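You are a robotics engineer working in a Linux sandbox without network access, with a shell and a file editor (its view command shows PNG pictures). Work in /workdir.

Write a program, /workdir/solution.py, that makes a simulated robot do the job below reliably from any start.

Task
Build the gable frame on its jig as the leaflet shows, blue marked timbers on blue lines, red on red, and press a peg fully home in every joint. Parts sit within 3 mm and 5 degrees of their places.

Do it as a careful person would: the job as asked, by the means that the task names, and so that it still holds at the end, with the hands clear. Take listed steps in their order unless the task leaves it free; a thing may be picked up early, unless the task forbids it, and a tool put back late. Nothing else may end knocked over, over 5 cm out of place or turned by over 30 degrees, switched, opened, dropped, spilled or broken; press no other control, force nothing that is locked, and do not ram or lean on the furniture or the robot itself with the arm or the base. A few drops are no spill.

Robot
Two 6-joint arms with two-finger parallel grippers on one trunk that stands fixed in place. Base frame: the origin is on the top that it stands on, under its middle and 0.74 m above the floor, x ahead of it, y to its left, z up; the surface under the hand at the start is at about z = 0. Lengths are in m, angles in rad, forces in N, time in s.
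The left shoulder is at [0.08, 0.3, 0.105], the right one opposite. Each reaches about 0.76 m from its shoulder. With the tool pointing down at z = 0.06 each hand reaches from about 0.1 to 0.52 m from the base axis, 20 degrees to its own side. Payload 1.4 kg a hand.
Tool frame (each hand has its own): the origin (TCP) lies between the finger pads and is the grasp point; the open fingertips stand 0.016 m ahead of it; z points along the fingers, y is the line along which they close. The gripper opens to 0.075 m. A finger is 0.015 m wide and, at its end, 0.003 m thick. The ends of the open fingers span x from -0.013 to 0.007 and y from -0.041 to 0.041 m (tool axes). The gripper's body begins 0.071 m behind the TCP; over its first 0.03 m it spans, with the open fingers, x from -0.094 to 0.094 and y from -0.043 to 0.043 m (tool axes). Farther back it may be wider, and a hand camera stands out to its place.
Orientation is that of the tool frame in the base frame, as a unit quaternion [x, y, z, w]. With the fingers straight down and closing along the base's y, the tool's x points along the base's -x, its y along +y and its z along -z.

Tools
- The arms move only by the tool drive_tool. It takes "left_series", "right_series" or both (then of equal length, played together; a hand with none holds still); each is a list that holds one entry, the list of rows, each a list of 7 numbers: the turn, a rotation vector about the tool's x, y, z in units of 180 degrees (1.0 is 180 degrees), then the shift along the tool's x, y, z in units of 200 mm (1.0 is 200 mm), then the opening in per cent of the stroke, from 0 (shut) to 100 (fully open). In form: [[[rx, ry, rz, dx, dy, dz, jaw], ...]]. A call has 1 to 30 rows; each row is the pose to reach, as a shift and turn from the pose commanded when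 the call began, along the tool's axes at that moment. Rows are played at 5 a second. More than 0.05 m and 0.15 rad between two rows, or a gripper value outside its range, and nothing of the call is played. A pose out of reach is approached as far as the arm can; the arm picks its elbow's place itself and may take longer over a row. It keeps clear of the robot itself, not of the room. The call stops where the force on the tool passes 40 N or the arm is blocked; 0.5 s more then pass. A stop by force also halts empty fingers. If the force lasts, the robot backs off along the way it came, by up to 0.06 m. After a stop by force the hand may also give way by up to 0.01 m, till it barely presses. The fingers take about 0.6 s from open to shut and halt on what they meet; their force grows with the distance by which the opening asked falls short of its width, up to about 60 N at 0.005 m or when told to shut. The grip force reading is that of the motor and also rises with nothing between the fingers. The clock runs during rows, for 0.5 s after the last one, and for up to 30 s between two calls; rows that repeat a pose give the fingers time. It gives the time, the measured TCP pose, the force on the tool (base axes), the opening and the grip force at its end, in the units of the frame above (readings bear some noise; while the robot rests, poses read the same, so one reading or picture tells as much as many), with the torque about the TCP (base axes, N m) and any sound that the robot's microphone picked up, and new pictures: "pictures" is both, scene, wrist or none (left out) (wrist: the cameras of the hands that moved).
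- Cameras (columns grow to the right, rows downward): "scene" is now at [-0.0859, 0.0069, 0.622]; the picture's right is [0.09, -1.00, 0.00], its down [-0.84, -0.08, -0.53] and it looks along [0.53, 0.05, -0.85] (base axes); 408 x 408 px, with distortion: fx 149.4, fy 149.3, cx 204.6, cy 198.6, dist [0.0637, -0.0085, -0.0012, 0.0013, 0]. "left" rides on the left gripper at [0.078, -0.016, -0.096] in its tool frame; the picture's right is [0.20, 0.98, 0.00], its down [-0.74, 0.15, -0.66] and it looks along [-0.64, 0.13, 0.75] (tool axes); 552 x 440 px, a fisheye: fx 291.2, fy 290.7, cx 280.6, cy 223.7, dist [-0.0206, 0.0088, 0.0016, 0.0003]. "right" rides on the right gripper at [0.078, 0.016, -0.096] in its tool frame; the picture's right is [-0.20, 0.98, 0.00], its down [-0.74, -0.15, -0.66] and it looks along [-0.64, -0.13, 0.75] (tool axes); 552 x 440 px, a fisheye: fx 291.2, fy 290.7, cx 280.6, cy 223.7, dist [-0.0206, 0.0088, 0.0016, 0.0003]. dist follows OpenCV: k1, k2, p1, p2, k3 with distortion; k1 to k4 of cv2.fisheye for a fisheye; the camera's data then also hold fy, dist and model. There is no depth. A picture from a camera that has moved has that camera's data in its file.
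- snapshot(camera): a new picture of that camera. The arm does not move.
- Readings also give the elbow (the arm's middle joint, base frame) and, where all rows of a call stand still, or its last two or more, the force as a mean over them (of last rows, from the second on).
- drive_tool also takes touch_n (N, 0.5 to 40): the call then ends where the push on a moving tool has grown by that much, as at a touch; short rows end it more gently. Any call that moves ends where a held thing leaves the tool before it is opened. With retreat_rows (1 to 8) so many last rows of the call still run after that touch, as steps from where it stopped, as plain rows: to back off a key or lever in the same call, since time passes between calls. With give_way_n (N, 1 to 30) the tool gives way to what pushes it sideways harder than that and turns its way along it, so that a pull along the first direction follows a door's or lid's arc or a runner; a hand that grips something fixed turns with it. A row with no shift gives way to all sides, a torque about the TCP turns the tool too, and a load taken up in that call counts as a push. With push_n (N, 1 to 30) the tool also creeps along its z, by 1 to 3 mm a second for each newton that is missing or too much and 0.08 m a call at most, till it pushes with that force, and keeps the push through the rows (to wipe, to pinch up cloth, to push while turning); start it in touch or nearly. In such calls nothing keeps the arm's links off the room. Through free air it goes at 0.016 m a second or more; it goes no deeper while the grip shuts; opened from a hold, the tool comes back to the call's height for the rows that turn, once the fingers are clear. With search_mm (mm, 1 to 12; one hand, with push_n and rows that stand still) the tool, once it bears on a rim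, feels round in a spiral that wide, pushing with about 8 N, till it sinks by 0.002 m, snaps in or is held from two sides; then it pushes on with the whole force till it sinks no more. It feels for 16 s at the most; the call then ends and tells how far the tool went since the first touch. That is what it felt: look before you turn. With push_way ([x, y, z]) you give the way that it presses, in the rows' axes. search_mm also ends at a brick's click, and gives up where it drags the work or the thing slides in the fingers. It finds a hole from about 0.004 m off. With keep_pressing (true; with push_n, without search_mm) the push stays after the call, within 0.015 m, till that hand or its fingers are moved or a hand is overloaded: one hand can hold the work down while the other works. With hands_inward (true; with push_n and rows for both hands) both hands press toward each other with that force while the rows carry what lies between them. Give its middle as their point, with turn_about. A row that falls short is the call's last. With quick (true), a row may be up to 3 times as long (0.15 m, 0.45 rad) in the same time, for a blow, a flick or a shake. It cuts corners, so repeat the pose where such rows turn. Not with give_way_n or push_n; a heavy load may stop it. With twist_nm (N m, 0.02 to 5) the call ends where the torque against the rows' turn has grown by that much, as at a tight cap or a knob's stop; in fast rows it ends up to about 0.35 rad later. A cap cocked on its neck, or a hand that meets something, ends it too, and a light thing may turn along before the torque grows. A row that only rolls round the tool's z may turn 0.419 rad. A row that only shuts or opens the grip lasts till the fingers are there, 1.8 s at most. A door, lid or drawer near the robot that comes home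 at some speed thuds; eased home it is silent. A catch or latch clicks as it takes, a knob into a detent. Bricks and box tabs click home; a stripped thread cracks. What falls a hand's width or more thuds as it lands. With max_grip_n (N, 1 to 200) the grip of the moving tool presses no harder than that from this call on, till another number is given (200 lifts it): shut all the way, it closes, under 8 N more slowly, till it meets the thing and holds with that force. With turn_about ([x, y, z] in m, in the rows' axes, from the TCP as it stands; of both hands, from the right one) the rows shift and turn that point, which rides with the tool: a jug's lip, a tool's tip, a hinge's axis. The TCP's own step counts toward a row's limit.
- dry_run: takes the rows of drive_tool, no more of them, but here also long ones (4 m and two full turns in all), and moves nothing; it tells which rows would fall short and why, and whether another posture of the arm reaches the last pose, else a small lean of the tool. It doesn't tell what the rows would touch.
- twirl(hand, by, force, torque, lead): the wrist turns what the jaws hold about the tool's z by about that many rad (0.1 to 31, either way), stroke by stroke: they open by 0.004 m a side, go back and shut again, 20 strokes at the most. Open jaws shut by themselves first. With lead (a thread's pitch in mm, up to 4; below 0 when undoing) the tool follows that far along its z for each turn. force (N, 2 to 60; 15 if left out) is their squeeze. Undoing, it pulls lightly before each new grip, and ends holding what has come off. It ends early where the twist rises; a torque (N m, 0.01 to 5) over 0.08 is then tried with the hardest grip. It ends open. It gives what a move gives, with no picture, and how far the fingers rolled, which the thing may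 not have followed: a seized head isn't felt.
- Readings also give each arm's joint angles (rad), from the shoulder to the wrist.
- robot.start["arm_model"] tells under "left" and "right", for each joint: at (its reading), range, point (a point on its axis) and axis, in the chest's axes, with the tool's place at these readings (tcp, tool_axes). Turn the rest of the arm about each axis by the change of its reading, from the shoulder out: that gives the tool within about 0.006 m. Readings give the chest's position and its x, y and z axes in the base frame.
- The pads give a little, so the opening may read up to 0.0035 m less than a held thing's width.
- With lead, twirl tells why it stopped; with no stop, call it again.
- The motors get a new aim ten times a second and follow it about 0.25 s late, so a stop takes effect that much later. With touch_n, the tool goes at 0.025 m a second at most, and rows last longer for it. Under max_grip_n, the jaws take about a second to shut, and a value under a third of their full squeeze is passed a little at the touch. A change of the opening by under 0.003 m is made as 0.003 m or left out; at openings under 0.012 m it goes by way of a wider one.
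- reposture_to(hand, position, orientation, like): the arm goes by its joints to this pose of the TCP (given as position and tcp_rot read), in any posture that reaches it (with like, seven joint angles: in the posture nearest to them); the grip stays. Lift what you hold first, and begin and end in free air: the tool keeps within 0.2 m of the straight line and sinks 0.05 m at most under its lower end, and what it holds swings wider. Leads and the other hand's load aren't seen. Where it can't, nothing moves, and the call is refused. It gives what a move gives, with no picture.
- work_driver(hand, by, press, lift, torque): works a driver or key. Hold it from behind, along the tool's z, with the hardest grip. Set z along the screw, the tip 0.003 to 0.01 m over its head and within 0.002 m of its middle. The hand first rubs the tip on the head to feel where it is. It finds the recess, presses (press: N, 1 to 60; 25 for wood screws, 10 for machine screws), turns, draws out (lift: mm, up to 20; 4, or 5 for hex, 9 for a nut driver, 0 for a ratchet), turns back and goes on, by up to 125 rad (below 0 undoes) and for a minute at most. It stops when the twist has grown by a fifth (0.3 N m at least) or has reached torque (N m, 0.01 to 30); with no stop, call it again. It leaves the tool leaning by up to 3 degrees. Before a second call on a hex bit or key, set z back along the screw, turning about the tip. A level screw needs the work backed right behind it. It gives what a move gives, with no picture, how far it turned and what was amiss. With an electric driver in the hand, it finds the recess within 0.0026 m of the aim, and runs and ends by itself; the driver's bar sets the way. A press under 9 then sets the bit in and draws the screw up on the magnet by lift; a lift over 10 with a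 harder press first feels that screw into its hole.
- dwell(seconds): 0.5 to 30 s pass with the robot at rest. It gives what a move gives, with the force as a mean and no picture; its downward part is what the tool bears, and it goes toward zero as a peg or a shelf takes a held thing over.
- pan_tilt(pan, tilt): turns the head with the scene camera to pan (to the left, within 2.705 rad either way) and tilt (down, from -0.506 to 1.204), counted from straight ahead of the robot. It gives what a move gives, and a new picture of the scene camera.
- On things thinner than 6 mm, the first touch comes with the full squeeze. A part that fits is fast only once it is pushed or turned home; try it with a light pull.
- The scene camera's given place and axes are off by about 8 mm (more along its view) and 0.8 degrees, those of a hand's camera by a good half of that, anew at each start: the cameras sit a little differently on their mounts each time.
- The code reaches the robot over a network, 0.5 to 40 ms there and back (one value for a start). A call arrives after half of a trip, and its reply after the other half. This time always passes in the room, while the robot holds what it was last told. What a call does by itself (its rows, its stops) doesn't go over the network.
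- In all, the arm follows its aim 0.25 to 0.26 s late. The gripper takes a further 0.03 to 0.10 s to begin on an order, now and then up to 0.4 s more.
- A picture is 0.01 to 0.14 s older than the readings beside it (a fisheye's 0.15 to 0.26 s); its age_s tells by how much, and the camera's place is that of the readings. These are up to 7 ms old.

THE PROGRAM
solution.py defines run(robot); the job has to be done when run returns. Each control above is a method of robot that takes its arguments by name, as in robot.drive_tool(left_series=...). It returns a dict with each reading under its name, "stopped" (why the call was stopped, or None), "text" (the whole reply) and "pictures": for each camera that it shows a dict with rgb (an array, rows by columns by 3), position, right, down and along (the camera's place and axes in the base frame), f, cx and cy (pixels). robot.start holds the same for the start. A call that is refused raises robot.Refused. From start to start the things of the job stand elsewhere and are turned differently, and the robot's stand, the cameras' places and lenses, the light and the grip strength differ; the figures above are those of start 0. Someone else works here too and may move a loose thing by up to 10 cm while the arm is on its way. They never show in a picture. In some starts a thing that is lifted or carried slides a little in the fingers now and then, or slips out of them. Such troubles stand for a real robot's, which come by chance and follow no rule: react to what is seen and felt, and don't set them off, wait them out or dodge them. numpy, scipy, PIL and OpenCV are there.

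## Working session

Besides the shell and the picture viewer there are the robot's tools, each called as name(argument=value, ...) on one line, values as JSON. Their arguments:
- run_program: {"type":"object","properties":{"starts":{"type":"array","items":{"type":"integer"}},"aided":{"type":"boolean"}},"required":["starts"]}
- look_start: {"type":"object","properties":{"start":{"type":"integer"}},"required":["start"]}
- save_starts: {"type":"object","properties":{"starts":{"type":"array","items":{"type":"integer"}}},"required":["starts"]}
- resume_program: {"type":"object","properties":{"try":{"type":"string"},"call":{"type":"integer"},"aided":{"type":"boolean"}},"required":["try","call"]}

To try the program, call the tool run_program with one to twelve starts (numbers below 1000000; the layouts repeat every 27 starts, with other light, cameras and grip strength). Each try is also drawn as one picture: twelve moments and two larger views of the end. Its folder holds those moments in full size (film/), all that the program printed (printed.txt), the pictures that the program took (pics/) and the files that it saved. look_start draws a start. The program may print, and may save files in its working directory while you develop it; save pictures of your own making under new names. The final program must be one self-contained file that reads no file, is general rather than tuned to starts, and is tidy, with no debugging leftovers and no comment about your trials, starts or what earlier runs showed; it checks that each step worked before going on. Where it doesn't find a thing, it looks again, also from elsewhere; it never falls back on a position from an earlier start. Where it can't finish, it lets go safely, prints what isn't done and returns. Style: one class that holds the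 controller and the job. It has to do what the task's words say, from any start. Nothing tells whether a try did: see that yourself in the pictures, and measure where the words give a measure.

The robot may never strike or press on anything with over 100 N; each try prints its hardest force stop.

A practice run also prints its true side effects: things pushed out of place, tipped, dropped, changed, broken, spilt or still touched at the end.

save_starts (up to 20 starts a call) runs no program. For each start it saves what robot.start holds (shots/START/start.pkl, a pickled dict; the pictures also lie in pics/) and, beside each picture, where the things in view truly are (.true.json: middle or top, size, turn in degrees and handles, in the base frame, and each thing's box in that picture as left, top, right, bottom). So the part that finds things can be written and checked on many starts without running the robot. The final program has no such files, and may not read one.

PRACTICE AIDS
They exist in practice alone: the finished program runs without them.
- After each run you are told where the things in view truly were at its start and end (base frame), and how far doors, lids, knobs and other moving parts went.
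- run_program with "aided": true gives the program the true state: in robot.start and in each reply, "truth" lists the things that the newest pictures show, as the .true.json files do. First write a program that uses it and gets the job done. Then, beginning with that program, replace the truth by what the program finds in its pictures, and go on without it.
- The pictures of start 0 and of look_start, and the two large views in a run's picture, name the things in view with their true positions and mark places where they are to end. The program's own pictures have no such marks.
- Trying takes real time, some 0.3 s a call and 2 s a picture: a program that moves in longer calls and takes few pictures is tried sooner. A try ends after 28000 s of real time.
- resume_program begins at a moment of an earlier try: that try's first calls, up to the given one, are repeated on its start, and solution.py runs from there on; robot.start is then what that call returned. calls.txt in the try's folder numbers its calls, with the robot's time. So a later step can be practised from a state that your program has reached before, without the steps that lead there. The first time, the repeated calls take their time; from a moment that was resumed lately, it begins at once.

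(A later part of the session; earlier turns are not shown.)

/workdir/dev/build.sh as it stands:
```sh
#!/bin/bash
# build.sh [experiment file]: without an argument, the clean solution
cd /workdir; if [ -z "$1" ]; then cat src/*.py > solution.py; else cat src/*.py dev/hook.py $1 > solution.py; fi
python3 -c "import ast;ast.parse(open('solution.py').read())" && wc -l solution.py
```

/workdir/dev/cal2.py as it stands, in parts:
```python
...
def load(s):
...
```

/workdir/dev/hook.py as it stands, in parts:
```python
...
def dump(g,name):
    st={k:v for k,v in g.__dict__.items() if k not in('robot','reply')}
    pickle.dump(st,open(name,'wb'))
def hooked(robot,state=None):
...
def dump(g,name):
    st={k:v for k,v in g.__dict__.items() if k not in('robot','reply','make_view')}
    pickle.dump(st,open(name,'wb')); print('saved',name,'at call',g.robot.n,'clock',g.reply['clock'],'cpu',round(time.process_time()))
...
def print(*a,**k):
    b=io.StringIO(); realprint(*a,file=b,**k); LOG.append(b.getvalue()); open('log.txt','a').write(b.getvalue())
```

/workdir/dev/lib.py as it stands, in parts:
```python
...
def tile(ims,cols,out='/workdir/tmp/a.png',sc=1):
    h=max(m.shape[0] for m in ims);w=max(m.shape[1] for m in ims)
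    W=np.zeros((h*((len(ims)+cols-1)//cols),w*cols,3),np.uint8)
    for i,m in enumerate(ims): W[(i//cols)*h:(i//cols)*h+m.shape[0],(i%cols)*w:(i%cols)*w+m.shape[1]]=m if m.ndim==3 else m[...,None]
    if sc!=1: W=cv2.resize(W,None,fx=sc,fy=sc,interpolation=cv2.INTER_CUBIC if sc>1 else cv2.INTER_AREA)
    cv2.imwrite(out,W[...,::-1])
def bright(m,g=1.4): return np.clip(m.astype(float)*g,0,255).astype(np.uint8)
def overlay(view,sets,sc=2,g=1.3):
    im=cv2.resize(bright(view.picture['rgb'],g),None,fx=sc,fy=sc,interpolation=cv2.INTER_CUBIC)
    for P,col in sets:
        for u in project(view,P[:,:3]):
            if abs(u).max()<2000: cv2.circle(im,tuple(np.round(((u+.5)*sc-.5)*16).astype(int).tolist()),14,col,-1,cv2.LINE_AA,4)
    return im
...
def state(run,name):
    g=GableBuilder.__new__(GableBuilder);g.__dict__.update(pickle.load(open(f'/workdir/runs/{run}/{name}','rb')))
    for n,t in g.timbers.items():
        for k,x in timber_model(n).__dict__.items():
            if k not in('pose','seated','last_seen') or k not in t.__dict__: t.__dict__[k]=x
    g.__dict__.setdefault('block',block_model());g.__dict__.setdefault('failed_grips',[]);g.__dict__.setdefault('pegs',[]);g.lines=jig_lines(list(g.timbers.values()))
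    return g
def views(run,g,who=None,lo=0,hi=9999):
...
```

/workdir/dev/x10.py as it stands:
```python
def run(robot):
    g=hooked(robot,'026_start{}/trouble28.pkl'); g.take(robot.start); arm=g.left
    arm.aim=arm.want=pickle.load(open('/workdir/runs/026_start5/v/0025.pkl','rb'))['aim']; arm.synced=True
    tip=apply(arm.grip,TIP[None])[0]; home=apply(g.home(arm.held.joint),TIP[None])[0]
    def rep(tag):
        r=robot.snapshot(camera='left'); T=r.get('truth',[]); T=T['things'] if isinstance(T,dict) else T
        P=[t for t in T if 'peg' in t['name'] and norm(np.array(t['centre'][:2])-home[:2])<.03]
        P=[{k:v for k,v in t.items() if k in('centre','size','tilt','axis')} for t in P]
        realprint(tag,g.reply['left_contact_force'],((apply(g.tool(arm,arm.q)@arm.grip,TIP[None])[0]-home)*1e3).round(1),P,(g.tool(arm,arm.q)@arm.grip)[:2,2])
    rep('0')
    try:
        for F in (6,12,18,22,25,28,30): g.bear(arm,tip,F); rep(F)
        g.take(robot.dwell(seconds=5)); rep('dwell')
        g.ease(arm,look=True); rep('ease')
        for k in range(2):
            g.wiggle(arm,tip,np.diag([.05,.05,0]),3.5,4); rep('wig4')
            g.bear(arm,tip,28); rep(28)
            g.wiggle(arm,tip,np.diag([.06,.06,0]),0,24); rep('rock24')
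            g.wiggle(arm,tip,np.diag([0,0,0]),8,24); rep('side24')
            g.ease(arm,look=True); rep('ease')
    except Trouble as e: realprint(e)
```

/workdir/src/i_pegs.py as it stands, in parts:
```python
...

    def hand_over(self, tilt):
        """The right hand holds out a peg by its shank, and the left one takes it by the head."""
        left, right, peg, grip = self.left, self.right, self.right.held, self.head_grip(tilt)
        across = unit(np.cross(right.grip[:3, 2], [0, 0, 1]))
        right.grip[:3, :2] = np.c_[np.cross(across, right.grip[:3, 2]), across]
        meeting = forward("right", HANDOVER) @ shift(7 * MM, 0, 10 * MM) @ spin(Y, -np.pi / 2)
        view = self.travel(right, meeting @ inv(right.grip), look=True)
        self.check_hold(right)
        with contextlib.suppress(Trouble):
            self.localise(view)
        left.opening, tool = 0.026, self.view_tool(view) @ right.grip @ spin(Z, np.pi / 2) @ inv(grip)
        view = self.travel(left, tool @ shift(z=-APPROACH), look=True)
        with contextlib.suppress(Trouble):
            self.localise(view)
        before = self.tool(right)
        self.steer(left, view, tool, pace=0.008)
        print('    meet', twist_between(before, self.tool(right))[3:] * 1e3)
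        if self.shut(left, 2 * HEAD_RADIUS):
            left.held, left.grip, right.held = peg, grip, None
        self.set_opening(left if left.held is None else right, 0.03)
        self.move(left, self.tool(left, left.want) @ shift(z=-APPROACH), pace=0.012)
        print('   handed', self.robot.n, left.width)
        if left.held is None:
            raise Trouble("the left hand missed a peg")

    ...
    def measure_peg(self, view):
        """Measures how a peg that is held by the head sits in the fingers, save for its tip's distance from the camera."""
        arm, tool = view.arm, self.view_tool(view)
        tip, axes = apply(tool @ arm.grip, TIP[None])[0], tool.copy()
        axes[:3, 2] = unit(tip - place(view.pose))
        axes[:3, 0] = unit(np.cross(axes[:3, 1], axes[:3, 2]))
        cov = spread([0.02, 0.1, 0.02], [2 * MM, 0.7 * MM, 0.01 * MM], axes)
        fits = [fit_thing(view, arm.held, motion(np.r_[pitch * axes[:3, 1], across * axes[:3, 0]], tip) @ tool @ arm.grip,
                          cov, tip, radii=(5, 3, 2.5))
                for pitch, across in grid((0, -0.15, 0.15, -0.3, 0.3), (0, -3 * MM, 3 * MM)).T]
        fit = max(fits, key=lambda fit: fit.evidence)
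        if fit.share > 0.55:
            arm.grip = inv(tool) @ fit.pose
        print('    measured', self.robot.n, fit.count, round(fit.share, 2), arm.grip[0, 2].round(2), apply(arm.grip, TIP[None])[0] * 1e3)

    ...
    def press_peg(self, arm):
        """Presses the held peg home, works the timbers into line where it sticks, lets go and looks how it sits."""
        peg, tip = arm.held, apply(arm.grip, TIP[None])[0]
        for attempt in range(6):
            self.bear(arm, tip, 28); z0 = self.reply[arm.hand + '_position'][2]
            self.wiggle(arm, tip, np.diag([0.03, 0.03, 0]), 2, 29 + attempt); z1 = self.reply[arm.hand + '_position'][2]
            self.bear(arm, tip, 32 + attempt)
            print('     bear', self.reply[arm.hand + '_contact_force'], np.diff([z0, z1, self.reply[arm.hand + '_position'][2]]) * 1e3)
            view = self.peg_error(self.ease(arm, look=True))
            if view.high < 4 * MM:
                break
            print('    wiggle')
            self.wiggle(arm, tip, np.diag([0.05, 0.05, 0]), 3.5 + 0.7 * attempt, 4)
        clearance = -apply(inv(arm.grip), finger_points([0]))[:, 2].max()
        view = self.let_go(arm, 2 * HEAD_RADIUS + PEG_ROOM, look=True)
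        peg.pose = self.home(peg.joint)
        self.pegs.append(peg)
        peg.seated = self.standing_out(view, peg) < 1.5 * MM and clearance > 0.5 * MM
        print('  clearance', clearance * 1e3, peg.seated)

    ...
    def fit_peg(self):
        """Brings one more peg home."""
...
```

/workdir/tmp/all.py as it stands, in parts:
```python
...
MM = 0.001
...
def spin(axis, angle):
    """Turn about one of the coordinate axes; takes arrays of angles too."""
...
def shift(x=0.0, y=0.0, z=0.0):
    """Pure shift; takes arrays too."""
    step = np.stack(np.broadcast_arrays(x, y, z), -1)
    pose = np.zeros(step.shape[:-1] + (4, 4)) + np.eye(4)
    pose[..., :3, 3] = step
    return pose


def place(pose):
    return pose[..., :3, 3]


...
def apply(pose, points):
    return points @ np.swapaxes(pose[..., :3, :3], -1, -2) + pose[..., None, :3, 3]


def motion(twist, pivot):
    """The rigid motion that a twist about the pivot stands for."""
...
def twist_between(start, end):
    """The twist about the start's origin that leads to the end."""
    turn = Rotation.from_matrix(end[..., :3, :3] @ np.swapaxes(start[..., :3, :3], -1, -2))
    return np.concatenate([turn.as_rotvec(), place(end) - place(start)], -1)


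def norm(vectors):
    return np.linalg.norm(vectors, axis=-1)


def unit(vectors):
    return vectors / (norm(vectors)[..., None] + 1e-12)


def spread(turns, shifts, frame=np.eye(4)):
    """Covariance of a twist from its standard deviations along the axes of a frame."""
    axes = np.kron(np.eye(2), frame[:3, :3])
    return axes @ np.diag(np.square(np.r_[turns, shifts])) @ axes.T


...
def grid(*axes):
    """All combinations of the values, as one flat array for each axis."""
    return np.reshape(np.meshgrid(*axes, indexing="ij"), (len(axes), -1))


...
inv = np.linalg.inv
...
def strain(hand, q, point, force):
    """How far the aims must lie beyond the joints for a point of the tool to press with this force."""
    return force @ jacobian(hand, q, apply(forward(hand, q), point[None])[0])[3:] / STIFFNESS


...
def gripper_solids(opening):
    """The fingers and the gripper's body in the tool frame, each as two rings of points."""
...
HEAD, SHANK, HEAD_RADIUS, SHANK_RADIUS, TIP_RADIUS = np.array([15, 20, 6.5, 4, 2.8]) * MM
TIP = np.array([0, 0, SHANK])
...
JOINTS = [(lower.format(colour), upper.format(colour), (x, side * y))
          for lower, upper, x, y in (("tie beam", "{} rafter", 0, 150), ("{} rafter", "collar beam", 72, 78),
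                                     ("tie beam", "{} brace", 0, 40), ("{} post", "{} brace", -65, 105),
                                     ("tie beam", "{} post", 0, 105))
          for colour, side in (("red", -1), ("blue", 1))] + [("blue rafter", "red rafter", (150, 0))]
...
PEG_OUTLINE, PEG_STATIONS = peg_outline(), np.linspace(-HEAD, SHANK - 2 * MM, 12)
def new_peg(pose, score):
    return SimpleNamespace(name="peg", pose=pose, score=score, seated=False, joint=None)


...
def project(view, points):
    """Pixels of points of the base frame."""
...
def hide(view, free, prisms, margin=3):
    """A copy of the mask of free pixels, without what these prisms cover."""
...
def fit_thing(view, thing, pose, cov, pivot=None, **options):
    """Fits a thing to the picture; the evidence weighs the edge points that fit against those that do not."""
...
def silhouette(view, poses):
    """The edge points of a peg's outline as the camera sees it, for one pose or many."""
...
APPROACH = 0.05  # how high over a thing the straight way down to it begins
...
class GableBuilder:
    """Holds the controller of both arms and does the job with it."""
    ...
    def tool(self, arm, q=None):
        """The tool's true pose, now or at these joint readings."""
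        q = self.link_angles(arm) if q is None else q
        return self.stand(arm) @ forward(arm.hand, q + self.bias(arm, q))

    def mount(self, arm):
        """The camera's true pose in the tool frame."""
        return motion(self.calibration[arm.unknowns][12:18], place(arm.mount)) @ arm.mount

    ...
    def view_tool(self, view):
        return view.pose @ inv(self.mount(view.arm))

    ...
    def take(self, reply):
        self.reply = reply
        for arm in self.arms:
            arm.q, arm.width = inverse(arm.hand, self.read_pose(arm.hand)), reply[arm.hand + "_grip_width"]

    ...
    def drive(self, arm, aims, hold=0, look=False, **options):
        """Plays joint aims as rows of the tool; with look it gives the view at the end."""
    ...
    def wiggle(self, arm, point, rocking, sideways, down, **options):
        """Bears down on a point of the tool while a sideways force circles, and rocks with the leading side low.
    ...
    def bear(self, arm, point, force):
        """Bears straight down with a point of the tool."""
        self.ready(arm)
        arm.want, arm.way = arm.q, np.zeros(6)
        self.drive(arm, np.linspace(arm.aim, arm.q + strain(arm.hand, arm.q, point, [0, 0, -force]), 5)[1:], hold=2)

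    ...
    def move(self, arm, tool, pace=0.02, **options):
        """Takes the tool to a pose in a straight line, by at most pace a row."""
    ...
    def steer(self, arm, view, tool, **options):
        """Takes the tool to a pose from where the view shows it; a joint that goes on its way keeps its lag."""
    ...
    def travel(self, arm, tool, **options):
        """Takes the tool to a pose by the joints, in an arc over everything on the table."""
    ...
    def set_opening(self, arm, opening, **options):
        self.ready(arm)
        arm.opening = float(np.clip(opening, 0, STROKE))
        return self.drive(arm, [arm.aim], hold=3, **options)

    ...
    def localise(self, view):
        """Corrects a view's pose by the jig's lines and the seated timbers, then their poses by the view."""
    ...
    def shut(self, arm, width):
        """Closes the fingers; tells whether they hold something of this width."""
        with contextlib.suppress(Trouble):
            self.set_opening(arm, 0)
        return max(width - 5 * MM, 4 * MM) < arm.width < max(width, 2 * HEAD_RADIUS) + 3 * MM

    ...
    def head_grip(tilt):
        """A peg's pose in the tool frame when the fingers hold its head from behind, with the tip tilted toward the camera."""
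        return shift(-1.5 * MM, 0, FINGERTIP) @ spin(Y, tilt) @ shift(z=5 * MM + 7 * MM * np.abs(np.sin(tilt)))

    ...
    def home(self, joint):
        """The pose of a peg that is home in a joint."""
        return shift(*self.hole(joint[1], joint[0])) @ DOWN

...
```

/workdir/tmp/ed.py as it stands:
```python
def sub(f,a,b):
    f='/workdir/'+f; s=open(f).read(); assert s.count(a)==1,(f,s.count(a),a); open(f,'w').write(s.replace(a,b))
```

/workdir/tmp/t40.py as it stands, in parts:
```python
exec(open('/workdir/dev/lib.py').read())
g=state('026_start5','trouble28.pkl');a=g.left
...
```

resume_program(try="026_start5", call=263, aided=true)

```text
start 5: the program ran to its end; ended at 708 s after 14 calls; force stops 0; side effects: frame peg is still touched; picture: runs/027_start5/film.png
truly, at the start (base frame, m): tie beam middle [0.366, 0.273, 0.01], turned -1.0 degrees; collar beam middle [0.296, 0.436, 0.01], turned -4.0 degrees; blue marked post middle [0.459, 0.533, 0.01], turned -26.0 degrees; blue marked brace middle [0.286, -0.284, 0.01], turned 1.0 degrees; blue marked rafter middle [0.369, -0.23, 0.01], turned -1.0 degrees; red marked post middle [0.465, -0.275, 0.01], turned 0.0 degrees; red marked brace middle [0.575, 0.394, 0.01], turned -13.0 degrees; red marked rafter middle [0.354, 0.33, 0.01], turned -4.0 degrees; oak peg middle [0.636, -0.271, 0.007], turned 82.0 degrees; oak peg middle [0.168, -0.408, 0.007], turned -118.0 degrees; oak peg middle [0.158, -0.304, 0.007], turned 76.0 degrees; oak peg middle [0.169, -0.21, 0.007], turned -67.0 degrees; oak peg middle [0.117, -0.051, 0.007], turned -73.0 degrees; oak peg middle [0.47, -0.444, 0.007], turned 47.0 degrees; oak peg middle [0.441, -0.187, 0.007], turned -168.0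 degrees; oak peg middle [0.348, -0.483, 0.007], turned -123.0 degrees
truly, at the end (base frame, m): tie beam middle [0.369, 0.03, 0.022], turned -90.0 degrees; collar beam middle [0.441, 0.031, 0.022], turned -90.0 degrees; blue marked post middle [0.306, 0.135, 0.022], turned 1.0 degrees; blue marked brace middle [0.336, 0.102, 0.022], turned -45.0 degrees; blue marked rafter middle [0.431, 0.119, 0.022], turned -45.0 degrees; red marked post middle [0.306, -0.075, 0.022], turned 0.0 degrees; red marked brace middle [0.336, -0.042, 0.022], turned 45.0 degrees; red marked rafter middle [0.431, -0.058, 0.022], turned 45.0 degrees; oak peg middle [0.636, -0.271, 0.007], turned 82.0 degrees; oak peg middle [0.168, -0.408, 0.007], turned -118.0 degrees; oak peg middle [0.158, -0.304, 0.007], turned 76.0 degrees; oak peg middle [0.169, -0.21, 0.007], turned -67.0 degrees; oak peg middle [0.117, -0.051, 0.007], turned -73.0 degrees; oak peg middle [0.47, -0.444, 0.007], turned 47.0 degrees; oak peg middle [0.441, -0.187, 0.007], turned -168.0 degrees; oak peg middle [0.37, -0.121, 0.041], turned 32.0 degrees
0 [-1.6, 1.8, 1.4] [-2.  -0.7 13.7] [{'centre': [0.369, -0.121, 0.044], 'size': [0.013, 0.013, 0.035], 'tilt': 8}] [-0.001 -0.002]
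6 [-0.9, 1.4, 5.8] [-2.4 -0.2 13. ] [{'centre': [0.369, -0.121, 0.044], 'size': [0.013, 0.013, 0.035], 'tilt': 8}] [-0.001 -0.   ]
12 [1.4, -1.5, 12.2] [-2.5  0.8 12. ] [{'centre': [0.369, -0.121, 0.043], 'size': [0.013, 0.013, 0.035], 'tilt': 8}] [-0.001  0.004]
18 [-0.3, 0.2, 16.8] [-3.   1.9 10.4] [{'centre': [0.369, -0.121, 0.043], 'size': [0.013, 0.013, 0.035], 'tilt': 8}] [-0.001  0.007]
22 [-1.1, 0.6, 21.0] [-4.9  3.6  6.9] [{'centre': [0.369, -0.121, 0.041], 'size': [0.013, 0.013, 0.035], 'tilt': 7}] [-0.007  0.014]
25 [0.6, -0.1, 24.5] [-5.5  4.6  5. ] [{'centre': [0.369, -0.121, 0.041], 'size': [0.013, 0.013, 0.035], 'tilt': 7}] [-0.008  0.017]
28 [-0.4, 1.1, 25.3] [-5.6  6.3 -0.3] [{'centre': [0.369, -0.121, 0.041], 'size': [0.013, 0.013, 0.035], 'tilt': 7}] [-0.014  0.026]
the left arm stopped short (stopped in row 6 (left hand): the arm was blocked; the commanded pose is now the measured one)
```

```bash
cd /workdir; ls runs/027_start5/pics | head -30; cat > tmp/t41.py <<'E'
exec(open('/workdir/dev/lib.py').read())
fs=sorted(glob.glob(f'/workdir/runs/{sys.argv[1]}/pics/*left.png'))[int(sys.argv[2]):int(sys.argv[3])]
ims=[]
for f in fs:
    im=cv2.imread(f)[...,::-1];c=cv2.resize(bright(im[170:290,215:335],1.8),None,fx=3.3,fy=3.3,interpolation=cv2.INTER_CUBIC)
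    cv2.putText(c,f[-14:-9],(5,20),0,.7,(255,255,0),2);ims.append(c)
tile(ims,4)
E
python3 tmp/t41.py 027_start5 0 8; python3 -c "
import json,glob
f=sorted(glob.glob('/workdir/runs/027_start5/pics/*true.json'))
print(f[:2])
if f: print([t for t in json.load(open(f[-1]))['things'] if 'tilt' in t])"
```

```text
311_left.json
311_left.png
312_left.json
312_left.png
314_left.json
314_left.png
316_left.json
316_left.png
318_left.json
318_left.png
320_left.json
320_left.png
322_left.json
322_left.png
324_left.json
324_left.png
[]
```

View /workdir/tmp/a.png

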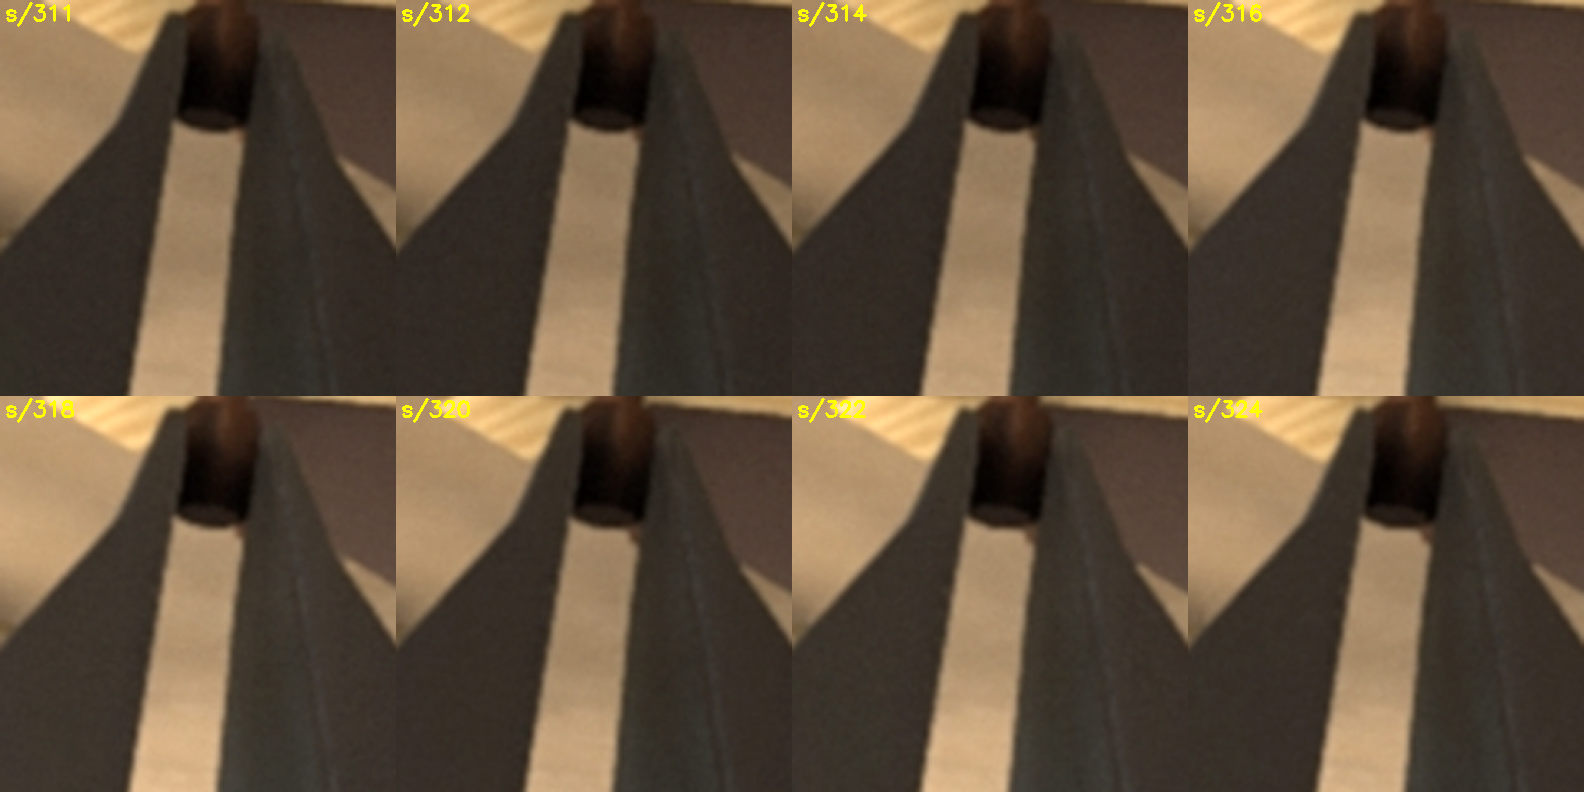

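```bash
cd /workdir; cat > tmp/t42.py <<'E'
exec(open('/workdir/dev/lib.py').read())
g=state('026_start5','trouble28.pkl');ims=[]
for n in (14,15,20,22):
    v=views('026_start5',g,None,n,n)[0];tool=g.view_tool(v)
    for sets in ([],[(silhouette(v,tool@g.head_grip(.55)),(0,255,0)),(silhouette(v,tool@g.left.grip),(255,0,255))]):
        im=overlay(v,sets,6,1.8);c=(project(v,place(tool@shift(z=.024)))*6).astype(int)
        im=im[c[1]-270:c[1]+230,c[0]-190:c[0]+190].copy();cv2.putText(im,str(n),(5,20),0,.7,(255,255,0),2);ims.append(im)
tile(ims,4)
E
python3 tmp/t42.py
```

```text
(no output)
```

View /workdir/tmp/a.png

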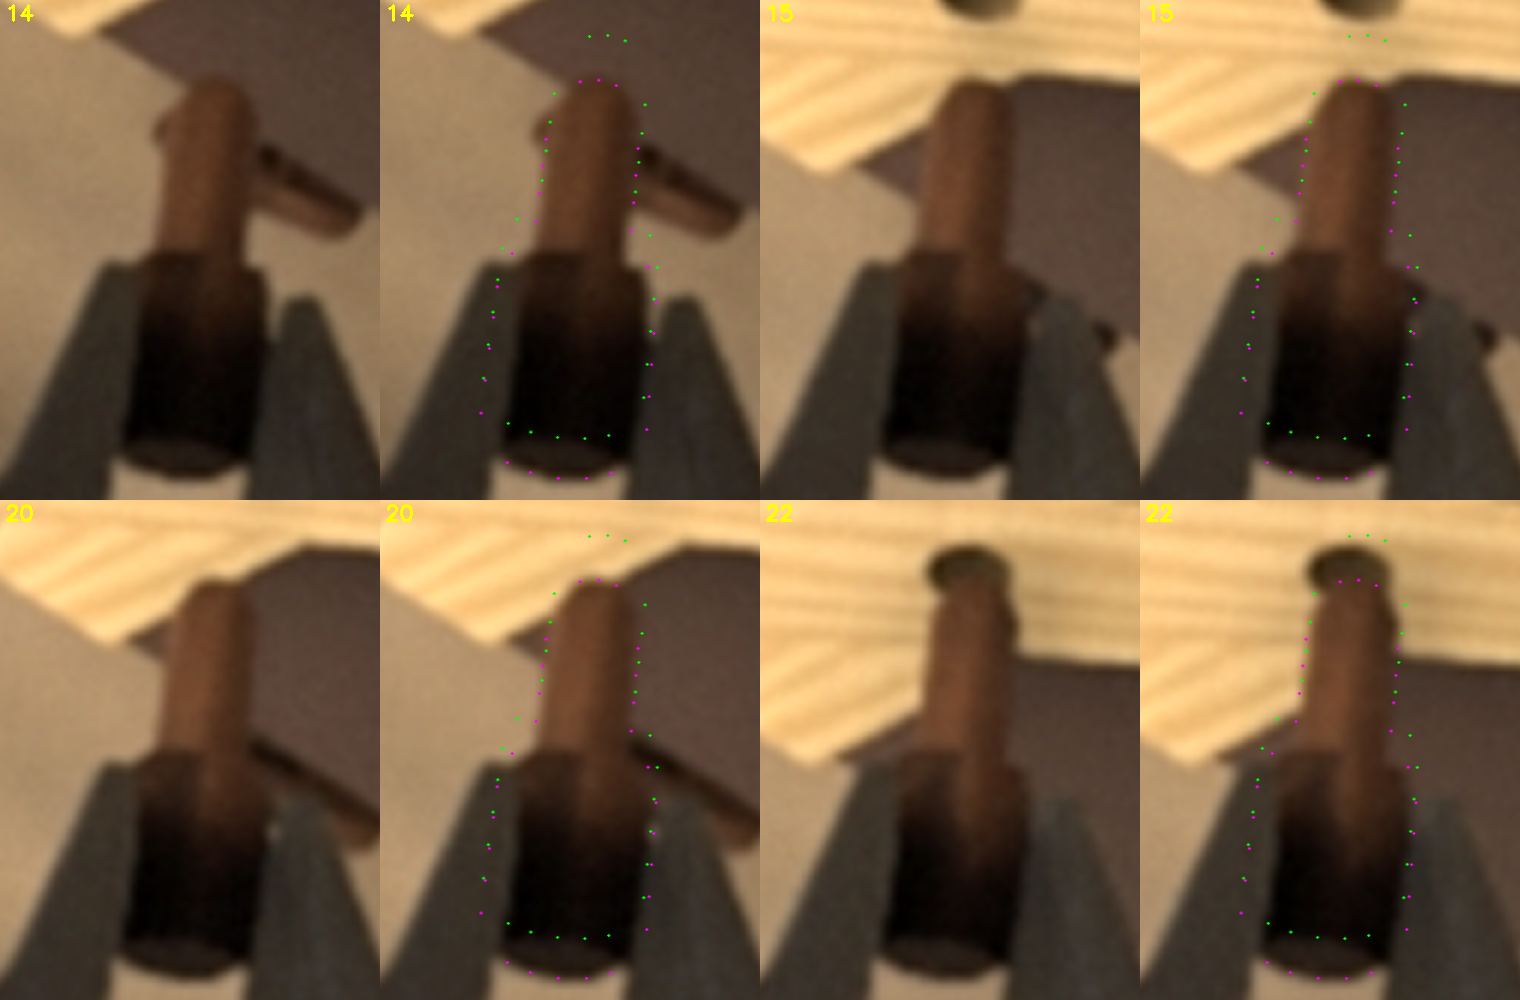

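```bash
cd /workdir
ls runs/026_start5/v | head -20 | tr '\n' ' '; cat > tmp/t42.py <<'E'
exec(open('/workdir/dev/lib.py').read())
g=state('026_start5','trouble28.pkl');ims=[]
for n in (7,8,44,45,64,65):
    v=views('026_start5',g,None,n,n)[0];tool=g.view_tool(v)
    if v.hand=='right': P=tool@v.grip
    im=overlay(v,[(silhouette(v,P),(0,255,0))],4,1.5);c=(project(v,place(P))*4).astype(int)
    im=im[c[1]-250:c[1]+250,c[0]-250:c[0]+250].copy();cv2.putText(im,str(n),(5,20),0,.7,(255,255,0),2);ims.append(im)
tile(ims[::2]+ims[1::2],3)
E
python3 tmp/t42.py
```

```text
0002.pkl 0003.pkl 0007.pkl 0008.pkl 0014.pkl 0015.pkl 0016.pkl 0019.pkl 0020.pkl 0021.pkl 0022.pkl 0025.pkl 0033.pkl 0039.pkl 0040.pkl 0044.pkl 0045.pkl 0051.pkl 0059.pkl 0060.pkl 
```

View /workdir/tmp/a.png

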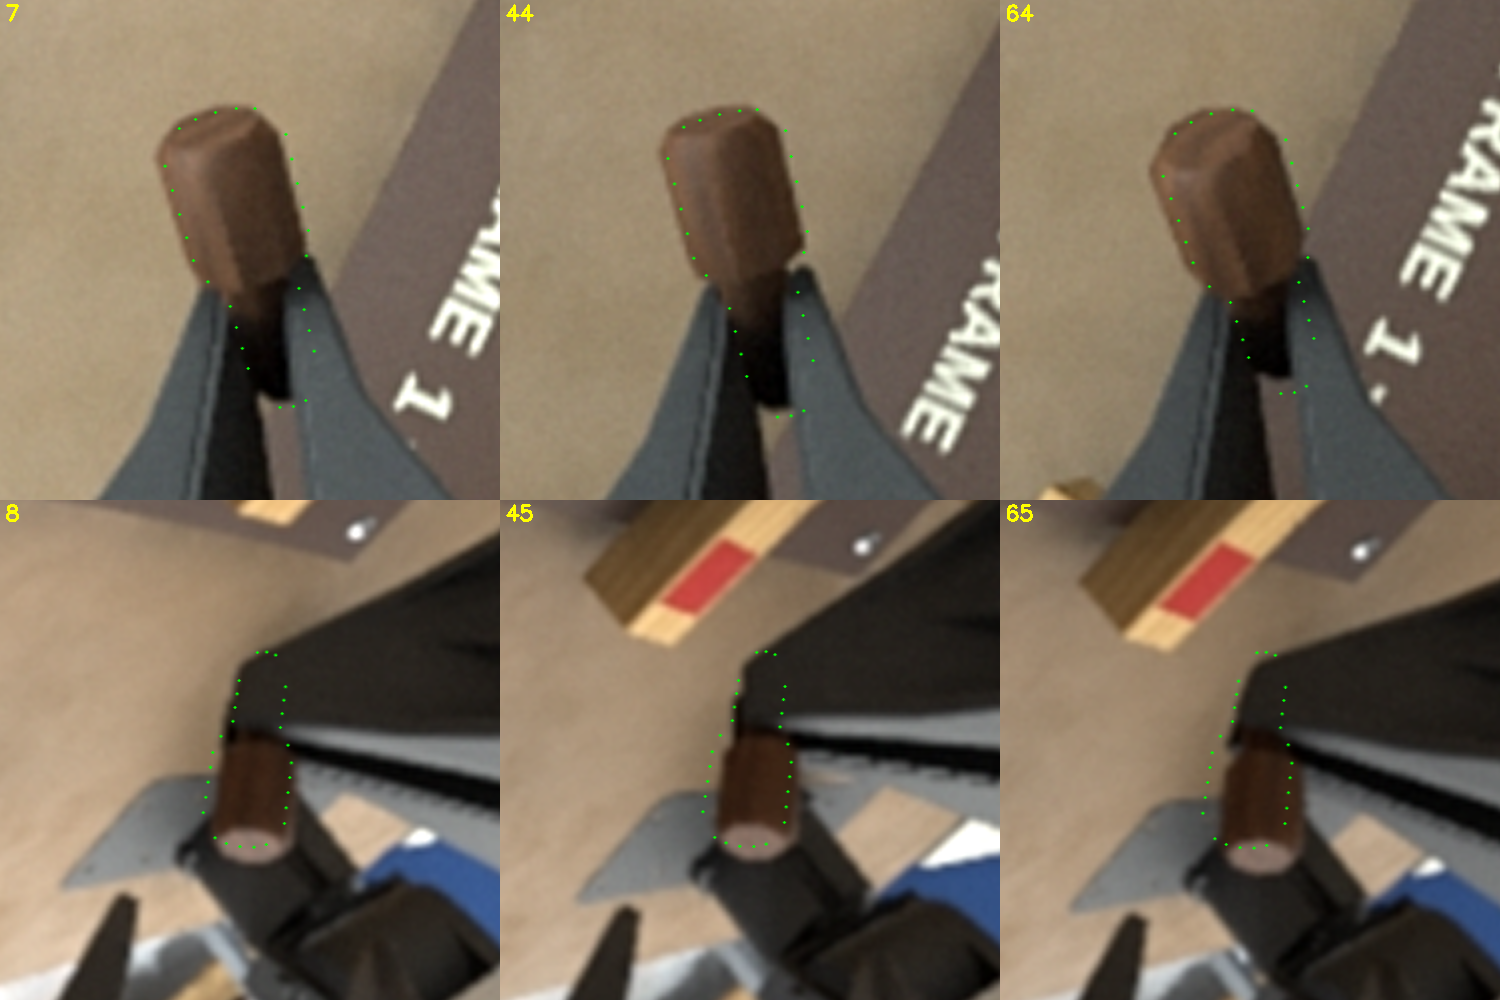

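```bash
cd /workdir; cat > tmp/e1.py <<'E'
from ed import sub
sub('src/i_pegs.py','''        with contextlib.suppress(Trouble):
            self.localise(view)
        left.opening, tool = 0.026, self.view_tool(view) @ right.grip @ spin(Z, np.pi / 2) @ inv(grip)
        view = self.travel(left, tool @ shift(z=-APPROACH), look=True)
        with contextlib.suppress(Trouble):
            self.localise(view)
        before = self.tool(right)
        self.steer(left, view, tool, pace=0.008)
        print('    meet', twist_between(before, self.tool(right))[3:] * 1e3)
        if self.shut(left, 2 * HEAD_RADIUS):
            left.held, left.grip, right.held = peg, grip, None
        self.set_opening(left if left.held is None else right, 0.03)
        self.move(left, self.tool(left, left.want) @ shift(z=-APPROACH), pace=0.012)
        print('   handed', self.robot.n, left.width)
''','''        mend = {"right": self.arm_error(view)}
        left.opening, tool = 0.026, self.view_tool(view) @ right.grip @ spin(Z, np.pi / 2) @ inv(grip)
        view = self.travel(left, tool @ shift(z=-APPROACH), look=True)
        mend["left"] = self.arm_error(view)
        self.steer(left, view, tool, pace=0.008)
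        if self.shut(left, 2 * HEAD_RADIUS):
            left.held, right.held = peg, None
            view, tool = self.set_opening(right, 0.04, look=True), self.tool(left) @ mend["left"]
            view.pose = self.tool(right) @ mend["right"] @ self.mount(right)
            view.free = hide(view, view.free, [apply(tool, solid) for solid in gripper_solids(left.width)])
            fit = self.fit_peg_in_hand(view, tool @ grip, spread([0.01, 0.05, 0.01], [2 * MM, 0.3 * MM, 2 * MM], tool))
            left.grip = inv(tool) @ fit.pose if fit.share > 0.55 else grip
            dump(SimpleNamespace(robot=self.robot, reply=self.reply, tool=tool, pose=view.pose, grip=grip, got=left.grip), f'h{self.robot.n}.pkl')
            print('   side', self.robot.n, fit.count, round(fit.share, 2), twist_between(grip, inv(tool) @ fit.pose) * [1, 1, 1, 1e3, 1e3, 1e3])
        else:
            self.set_opening(left, 0.03)
        self.move(left, self.tool(left, left.want) @ shift(z=-APPROACH), pace=0.012)
''')
sub('src/i_pegs.py','''    def hand_over(self, tilt):''','''    def arm_error(self, view):
        """Where the jig and the frame show the tool to be, in the frame of the tool as it is reckoned."""
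        with contextlib.suppress(Trouble):
            self.localise(view)
        return inv(self.tool(view.arm)) @ self.view_tool(view)

    @staticmethod
    def fit_peg_in_hand(view, pose, cov):
        """The best fit of a held peg that may lie some millimetres off this pose."""
        along, ray = pose[:3, 2], unit(place(pose) - place(view.pose))
        across = unit(np.cross(ray, along))
        starts = grid((0, 2, -2), (0, 2.5, -2.5, 5, -5)).T * MM @ [across, np.cross(across, ray)]
        starts = starts @ inv(cov[3:, 3:] + 0.1 * MM**2 * np.eye(3)) @ cov[3:, 3:] if False else starts
        return max((fit_thing(view, new_peg(pose, 1), shift(*start) @ pose, cov, radii=(5, 3, 2.5)) for start in starts),
                   key=lambda fit: fit.evidence)

    def hand_over(self, tilt):''')
E
cd tmp && python3 e1.py && cd .. && python3 - <<'E'
import sys; sys.path.insert(0,'/workdir/tmp')
from ed import sub
sub('src/i_pegs.py','''        along, ray = pose[:3, 2], unit(place(pose) - place(view.pose))
        across = unit(np.cross(ray, along))
        starts = grid((0, 2, -2), (0, 2.5, -2.5, 5, -5)).T * MM @ [across, np.cross(across, ray)]
        starts = starts @ inv(cov[3:, 3:] + 0.1 * MM**2 * np.eye(3)) @ cov[3:, 3:] if False else starts
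''','''        sizes, axes = np.linalg.eigh(cov[3:, 3:])
        starts = grid((0, 1, -1, 2, -2), (0, 1, -1, 2, -2)).T * np.sqrt(sizes[1:]) @ axes.T[1:]
''')
sub('src/i_pegs.py','''        cov = spread([0.02, 0.1, 0.02], [2 * MM, 0.7 * MM, 0.01 * MM], axes)
        fits = [fit_thing(view, arm.held, motion(np.r_[pitch * axes[:3, 1], across * axes[:3, 0]], tip) @ tool @ arm.grip,
                          cov, tip, radii=(5, 3, 2.5))
                for pitch, across in grid((0, -0.15, 0.15, -0.3, 0.3), (0, -3 * MM, 3 * MM)).T]
        fit = max(fits, key=lambda fit: fit.evidence)
''','''        fit = self.fit_peg_in_hand(view, tool @ arm.grip, spread([0.01] * 3, [2 * MM, 0.7 * MM, 0.01 * MM], axes))
''')
E
cat > dev/x11.py <<'E'
def pegtruth(g,arm):
    T=g.reply.get('truth',[]); T=T['things'] if isinstance(T,dict) else T
    p=place(g.tool(arm))
    return [(t['centre'],t.get('tilt',0)) for t in T if 'peg' in t['name'] and norm(np.array(t['centre'][:2])-p[:2])<.04 and t['centre'][2]>.025]
def press_peg(self,arm):
    peg,tip=arm.held,apply(arm.grip,TIP[None])[0]; out=[pegtruth(self,arm)]
    for F in (20,22,24,26,28,30):
        try:
            arm.want=arm.q; self.drive(arm,np.linspace(arm.aim,arm.q+strain(arm.hand,arm.q,tip,[0,0,-F]),4)[1:],hold=3,look=True)
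        except Trouble: out.append('blocked'); break
        t=pegtruth(self,arm); out.append((F,self.reply['left_contact_force'][2],[(c[2],a) for c,a in t]))
    print('RAMP',out)
    press0(self,arm)
press0=GableBuilder.press_peg; GableBuilder.press_peg=press_peg
def run(robot):
    g=hooked(robot,'015_start{}/t7.pkl'); g.take(robot.start)
    g.pegs=sorted(g.pegs,key=lambda p:-p.score)[:11]
    try:
        for i in range(5):
            g.fit_peg(); dump(g,f'p{i}.pkl')
    except Trouble as e: print('GAVE UP',e)
E
python3 - <<'E'
import sys; sys.path.insert(0,'/workdir/tmp')
from ed import sub
sub('src/i_pegs.py','''            self.bear(arm, tip, 28); z0 = self.reply[arm.hand + '_position'][2]
            self.wiggle(arm, tip, np.diag([0.03, 0.03, 0]), 2, 29 + attempt); z1 = self.reply[arm.hand + '_position'][2]
            self.bear(arm, tip, 32 + attempt)
            print('     bear', self.reply[arm.hand + '_contact_force'], np.diff([z0, z1, self.reply[arm.hand + '_position'][2]]) * 1e3)
''','''            with contextlib.suppress(Trouble):  # the robot ends a press that is too much for its joints
                self.bear(arm, tip, 26)
                self.wiggle(arm, tip, np.diag([0.03, 0.03, 0]), 2, 27 + attempt)
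                self.bear(arm, tip, 32 + attempt)
''')
E
dev/build.sh dev/x11.py
```

```text
1887 solution.py
```

resume_program(try="015_start5", call=238, aided=true)

```text
start 5: the program ran to its end; ended at 1218 s after 235 calls; force stops 0; side effects: none; picture: runs/028_start5/film.png
truly, at the start (base frame, m): tie beam middle [0.366, 0.273, 0.01], turned -1.0 degrees; collar beam middle [0.296, 0.436, 0.01], turned -4.0 degrees; blue marked post middle [0.459, 0.533, 0.01], turned -26.0 degrees; blue marked brace middle [0.286, -0.284, 0.01], turned 1.0 degrees; blue marked rafter middle [0.369, -0.23, 0.01], turned -1.0 degrees; red marked post middle [0.465, -0.275, 0.01], turned 0.0 degrees; red marked brace middle [0.575, 0.394, 0.01], turned -13.0 degrees; red marked rafter middle [0.354, 0.33, 0.01], turned -4.0 degrees; oak peg middle [0.636, -0.271, 0.007], turned 82.0 degrees; oak peg middle [0.168, -0.408, 0.007], turned -118.0 degrees; oak peg middle [0.158, -0.304, 0.007], turned 76.0 degrees; oak peg middle [0.169, -0.21, 0.007], turned -67.0 degrees; oak peg middle [0.117, -0.051, 0.007], turned -73.0 degrees; oak peg middle [0.47, -0.444, 0.007], turned 47.0 degrees; oak peg middle [0.441, -0.187, 0.007], turned -168.0 degrees; oak peg middle [0.348, -0.483, 0.007], turned -123.0 degrees
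truly, at the end (base frame, m): tie beam middle [0.369, 0.031, 0.022], turned -90.0 degrees; collar beam middle [0.441, 0.031, 0.022], turned -90.0 degrees; blue marked post middle [0.306, 0.135, 0.022], turned 1.0 degrees; blue marked brace middle [0.336, 0.102, 0.022], turned -44.0 degrees; blue marked rafter middle [0.431, 0.118, 0.022], turned -45.0 degrees; red marked post middle [0.306, -0.075, 0.022], turned 0.0 degrees; red marked brace middle [0.336, -0.042, 0.022], turned 45.0 degrees; red marked rafter middle [0.432, -0.057, 0.022], turned 45.0 degrees; oak peg middle [0.636, -0.271, 0.007], turned 82.0 degrees; oak peg middle [0.369, 0.181, 0.03], turned 91.0 degrees; oak peg middle [0.158, -0.304, 0.007], turned 76.0 degrees; oak peg middle [0.169, -0.21, 0.007], turned -67.0 degrees; oak peg middle [0.117, -0.051, 0.007], turned -73.0 degrees; oak peg middle [0.441, -0.047, 0.03], turned 57.0 degrees; oak peg middle [0.441, -0.187, 0.007], turned -168.0 degrees; oak peg middle [0.369, -0.119, 0.031], turned 31.0 degrees
```

```bash
cd /workdir; cut -c1-260 runs/028_start5/log.txt | grep -v '^     [0-9]'
```

```text
peg 0 0.6 right 0.008 True [ 335.022 -492.644    6.5  ] [-1.  0.  0.]
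   picked 6 0.93 0.0065
   joint ('tie beam', 'red rafter', (0, -150)) 0.55 2.5 nominal [13.48   0.    40.432]
saved h11.pkl at call 11 clock 660.7 cpu 11
   side 11 7 0.78 [ 0.     0.01  -0.    -2.64  -0.022 -5.65 ]
    measured 14 9 0.69 0.53 [11.469 -0.229 34.889]
    tip [0.] [[87.406 68.938 43.938]]
   entered 0 [11.176 -0.16  35.514]
   ! 24 drive_tool stopped in row 7 (left hand): the arm was blocked; the commanded pose is now the measured one []
RAMP [[([0.368, -0.12, 0.031], 1)], (20, 19.5, [(0.03, 1)]), (22, 20.9, [(0.03, 1)]), (24, 23.7, [(0.03, 0)]), (26, 23.9, [(0.03, 0)]), 'blocked']
   ! 27 drive_tool stopped in row 29 (left hand): the arm was blocked (hand on something outside); the commanded pose is now the measured one []
  checked 32 [10, 9, 5, 7, 7, 5, 3] 0.59 [ 0.038 -0.001  0.259]
  clearance -0.7211159145971667 False
peg 32 2.0 right 0.013000000000000001 True [ 365.348 -126.703   32.259] [0.257 0.    0.966]
  checked 34 [9, 10, 9, 9, 8, 7, 4] 0.59 [ 0.07  -0.033  3.474]
RAMP [[([0.369, -0.121, 0.031], 1)], (20, 0.1, [(0.03, 1)]), (22, -0.2, [(0.03, 1)]), (24, 0.2, [(0.03, 1)]), (26, 0.4, [(0.03, 1)]), (28, 0.7, [(0.03, 1)]), (30, 0.4, [(0.03, 0)])]
  checked 50 [14, 10, 9, 10, 8, 8, 8] 0.82 [-0.02  -0.034 -1.873]
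  clearance 7.260202239919023 True
saved p0.pkl at call 50 clock 753.5 cpu 20
peg 50 0.8 right 0.008 True [ 154.839 -411.943    6.5  ] [-0.989  0.    -0.149]
   picked 55 0.95 0.0067
   joint ('tie beam', 'blue rafter', (0, 150)) 0.26 1.1 nominal [ 5.39   0.    41.899]
saved h60.pkl at call 60 clock 787.7 cpu 27
   side 60 0 0.0 [ 0.     0.01  -0.    -1.428 -0.008 -2.002]
    measured 63 9 0.75 0.26 [ 1.194  0.828 39.857]
    tip [1.] [[39.125 22.688 14.213]]
    measured 68 7 0.64 0.26 [ 2.832  0.451 35.312]
    tip [0.] [[105.924  83.598  54.58 ]]
   entered 1 [ 3.416  0.325 34.209]
RAMP [[([0.368, 0.18, 0.036], 1)], (20, 16.5, [(0.03, 1)]), (22, 19.3, [(0.03, 1)]), (24, 23.4, [(0.03, 1)]), (26, 23.5, [(0.03, 1)]), (28, 25.5, [(0.03, 1)]), (30, 27.4, [(0.03, 1)])]
  checked 88 [10, 8, 7, 6, 5, 3, 5] 0.59 [-0.01  -0.029 -1.01 ]
  clearance -3.0728409235737715 False
peg 88 2.1 left 0.013000000000000001 True [373.318 172.733  30.992] [0.257 0.    0.966]
  checked 89 [8, 8, 6, 7, 7, 5, 3] 0.47 [-0.001  0.004 -0.917]
RAMP [[([0.368, 0.179, 0.031], 1)], (20, 18.6, [(0.03, 1)]), (22, 20.2, [(0.03, 1)]), (24, 23.6, [(0.03, 1)]), (26, 23.7, [(0.03, 0)]), (28, 26.2, [(0.03, 0)]), (30, 28.6, [(0.03, 1)])]
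  checked 105 [10, 8, 7, 7, 6, 4, 3] 0.59 [ 0.01   0.048 -0.871]
  clearance 4.828511407506914 True
saved p1.pkl at call 105 clock 889.1 cpu 37
peg 105 0.9 right 0.008 True [ 457.869 -457.346    6.5  ] [-0.989  0.     0.149]
   picked 111 0.98 0.0065
   joint ('red rafter', 'collar beam', (72, -78)) 0.4 2.4 nominal [ 9.297  0.    41.537]
saved h116.pkl at call 116 clock 923.8 cpu 42
   side 116 11 1.0 [ 0.001  0.005 -0.    -1.918 -0.045 -2.918]
    measured 119 10 0.71 0.39 [ 7.688  0.109 38.705]
    tip [0.] [[92.256 71.725 45.006]]
   entered 0 [ 7.95   0.05  38.163]
   ! 130 drive_tool stopped in row 6 (left hand): the arm was blocked; the commanded pose is now the measured one []
RAMP [[([0.441, -0.048, 0.03], 1)], (20, 18.6, [(0.03, 1)]), (22, 21.0, [(0.03, 1)]), (24, 22.9, [(0.03, 1)]), (26, 24.5, [(0.03, 1)]), (28, 25.2, [(0.03, 1)]), 'blocked']
   ! 134 drive_tool stopped in row 6 (left hand): the arm was blocked (hand on something outside); the commanded pose is now the measured one []
  checked 139 [4, 5, 6, 1, 2, 0, 1] 0.35 [-0.143 -0.143  3.081]
  clearance 1.1432242679864646 False
peg 139 2.3 right 0.013000000000000001 True [438.455 -55.288  35.082] [ 0.257 -0.     0.966]
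  checked 141 [2, 0, 1, 1, 0, 1, 1] 0.12 [-0.024 -0.047 -1.294]
RAMP [[([0.44, -0.047, 0.031], 1)], (20, 1.5, [(0.03, 0)]), (22, 0.9, [(0.03, 0)]), (24, 0.7, [(0.03, 0)]), (26, 0.5, [(0.03, 1)]), (28, 0.4, [(0.03, 1)]), (30, 0.2, [(0.03, 1)])]
   ! 153 drive_tool stopped in row 6 (right hand): the arm was blocked; the commanded pose is now the measured one []
  checked 158 [2, 0, 0, 0, 1, 0, 0] 0.12 [-0.015 -0.043 -0.967]
  clearance 7.450507979985924 True
saved p2.pkl at call 158 clock 1018.8 cpu 50
peg 158 1.0 right 0.008 True [ 329.738 -449.173    6.5  ] [ 0.955  0.    -0.296]
   picked 163 0.98 0.0065
   joint ('blue rafter', 'collar beam', (72, 78)) 0.26 1.2 nominal [ 5.39   0.    41.899]
saved h168.pkl at call 168 clock 1051.0 cpu 54
   side 168 6 0.75 [-0.     0.017  0.     0.749  0.001  0.001]
    measured 171 9 0.56 0.27 [ 7.275  0.013 42.205]
    tip [1.] [[44.562 26.745 13.755]]
    measured 177 10 0.62 0.27 [ 8.472 -0.431 40.654]
    tip [0.] [[123.75   95.906  60.936]]
   entered 1 [ 7.576 -0.234 42.56 ]
RAMP [[], (20, 18.4, []), (22, 19.4, []), (24, 22.2, []), (26, 24.7, []), (28, 25.0, []), (30, 26.5, [])]
  checked 195 [10, 6, 6, 5, 6, 6, 4] 0.59 [ 0.009  0.028 -0.866]
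  clearance 5.977989579152395 True
saved p3.pkl at call 195 clock 1112.7 cpu 59
peg 195 1.0 right 0.008 True [ 388.557 -478.121    6.5  ] [ 0.955  0.    -0.296]
   picked 201 0.95 0.0065
   joint ('tie beam', 'red brace', (0, -40)) 0.26 1.3 nominal [ 5.39   0.    41.899]
saved h207.pkl at call 207 clock 1148.9 cpu 63
   side 207 9 0.69 [ 0.     0.013 -0.     3.695 -0.002  1.102]
    measured 210 15 0.83 0.27 [10.278 -0.876 43.351]
    tip [0.369] [[55.051 38.506 21.256]]
   entered 0 [ 8.472 -0.478 47.374]
RAMP [[], (20, 17.2, []), (22, 20.8, []), (24, 23.0, []), (26, 23.5, []), (28, 27.2, []), (30, 27.1, [])]
  checked 227 [1, 1, 1, 1, 1, 2, 0] 0.12 [0.011 0.033 9.647]
  clearance 10.873281305215956 False
peg 227 2.2 right 0.013000000000000001 True [368.05  -16.21   41.641] [0.257 0.    0.966]
  checked 229 [2, 2, 2, 2, 2, 4, 4] 0.24 [ 0.051 -0.011 11.247]
GAVE UP the fingers missed the peg
```

```bash
cd /workdir
cat > tmp/t43.py <<'E'
exec(open('/workdir/dev/lib.py').read())
run=sys.argv[1];g=state(run,sys.argv[2]+'.pkl');ims=[]
for n in map(int,sys.argv[3].split(',')):
    v=views(run,g,None,n,n)[0];g.localise(v);tool=g.view_tool(v)
    H=min((g.home(j) for j in JOINTS),key=lambda H:norm(place(H)-place(tool@shift(z=.03))+(0,0,.05)))
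    im=overlay(v,[(silhouette(v,H)[PEG_OUTLINE[:,2]<=0],(0,255,0))],6,1.4);c=(project(v,place(H)+(0,0,.008))*6).astype(int)
    im=im[c[1]-190:c[1]+190,c[0]-190:c[0]+190].copy();cv2.putText(im,str(n),(5,20),0,.7,(255,255,0),2);ims.append(im)
tile(ims,4)
E
python3 tmp/t43.py 028_start5 p3 32,34,50,88,105,139,141,158,195,227,229
```

```text
(no output)
```

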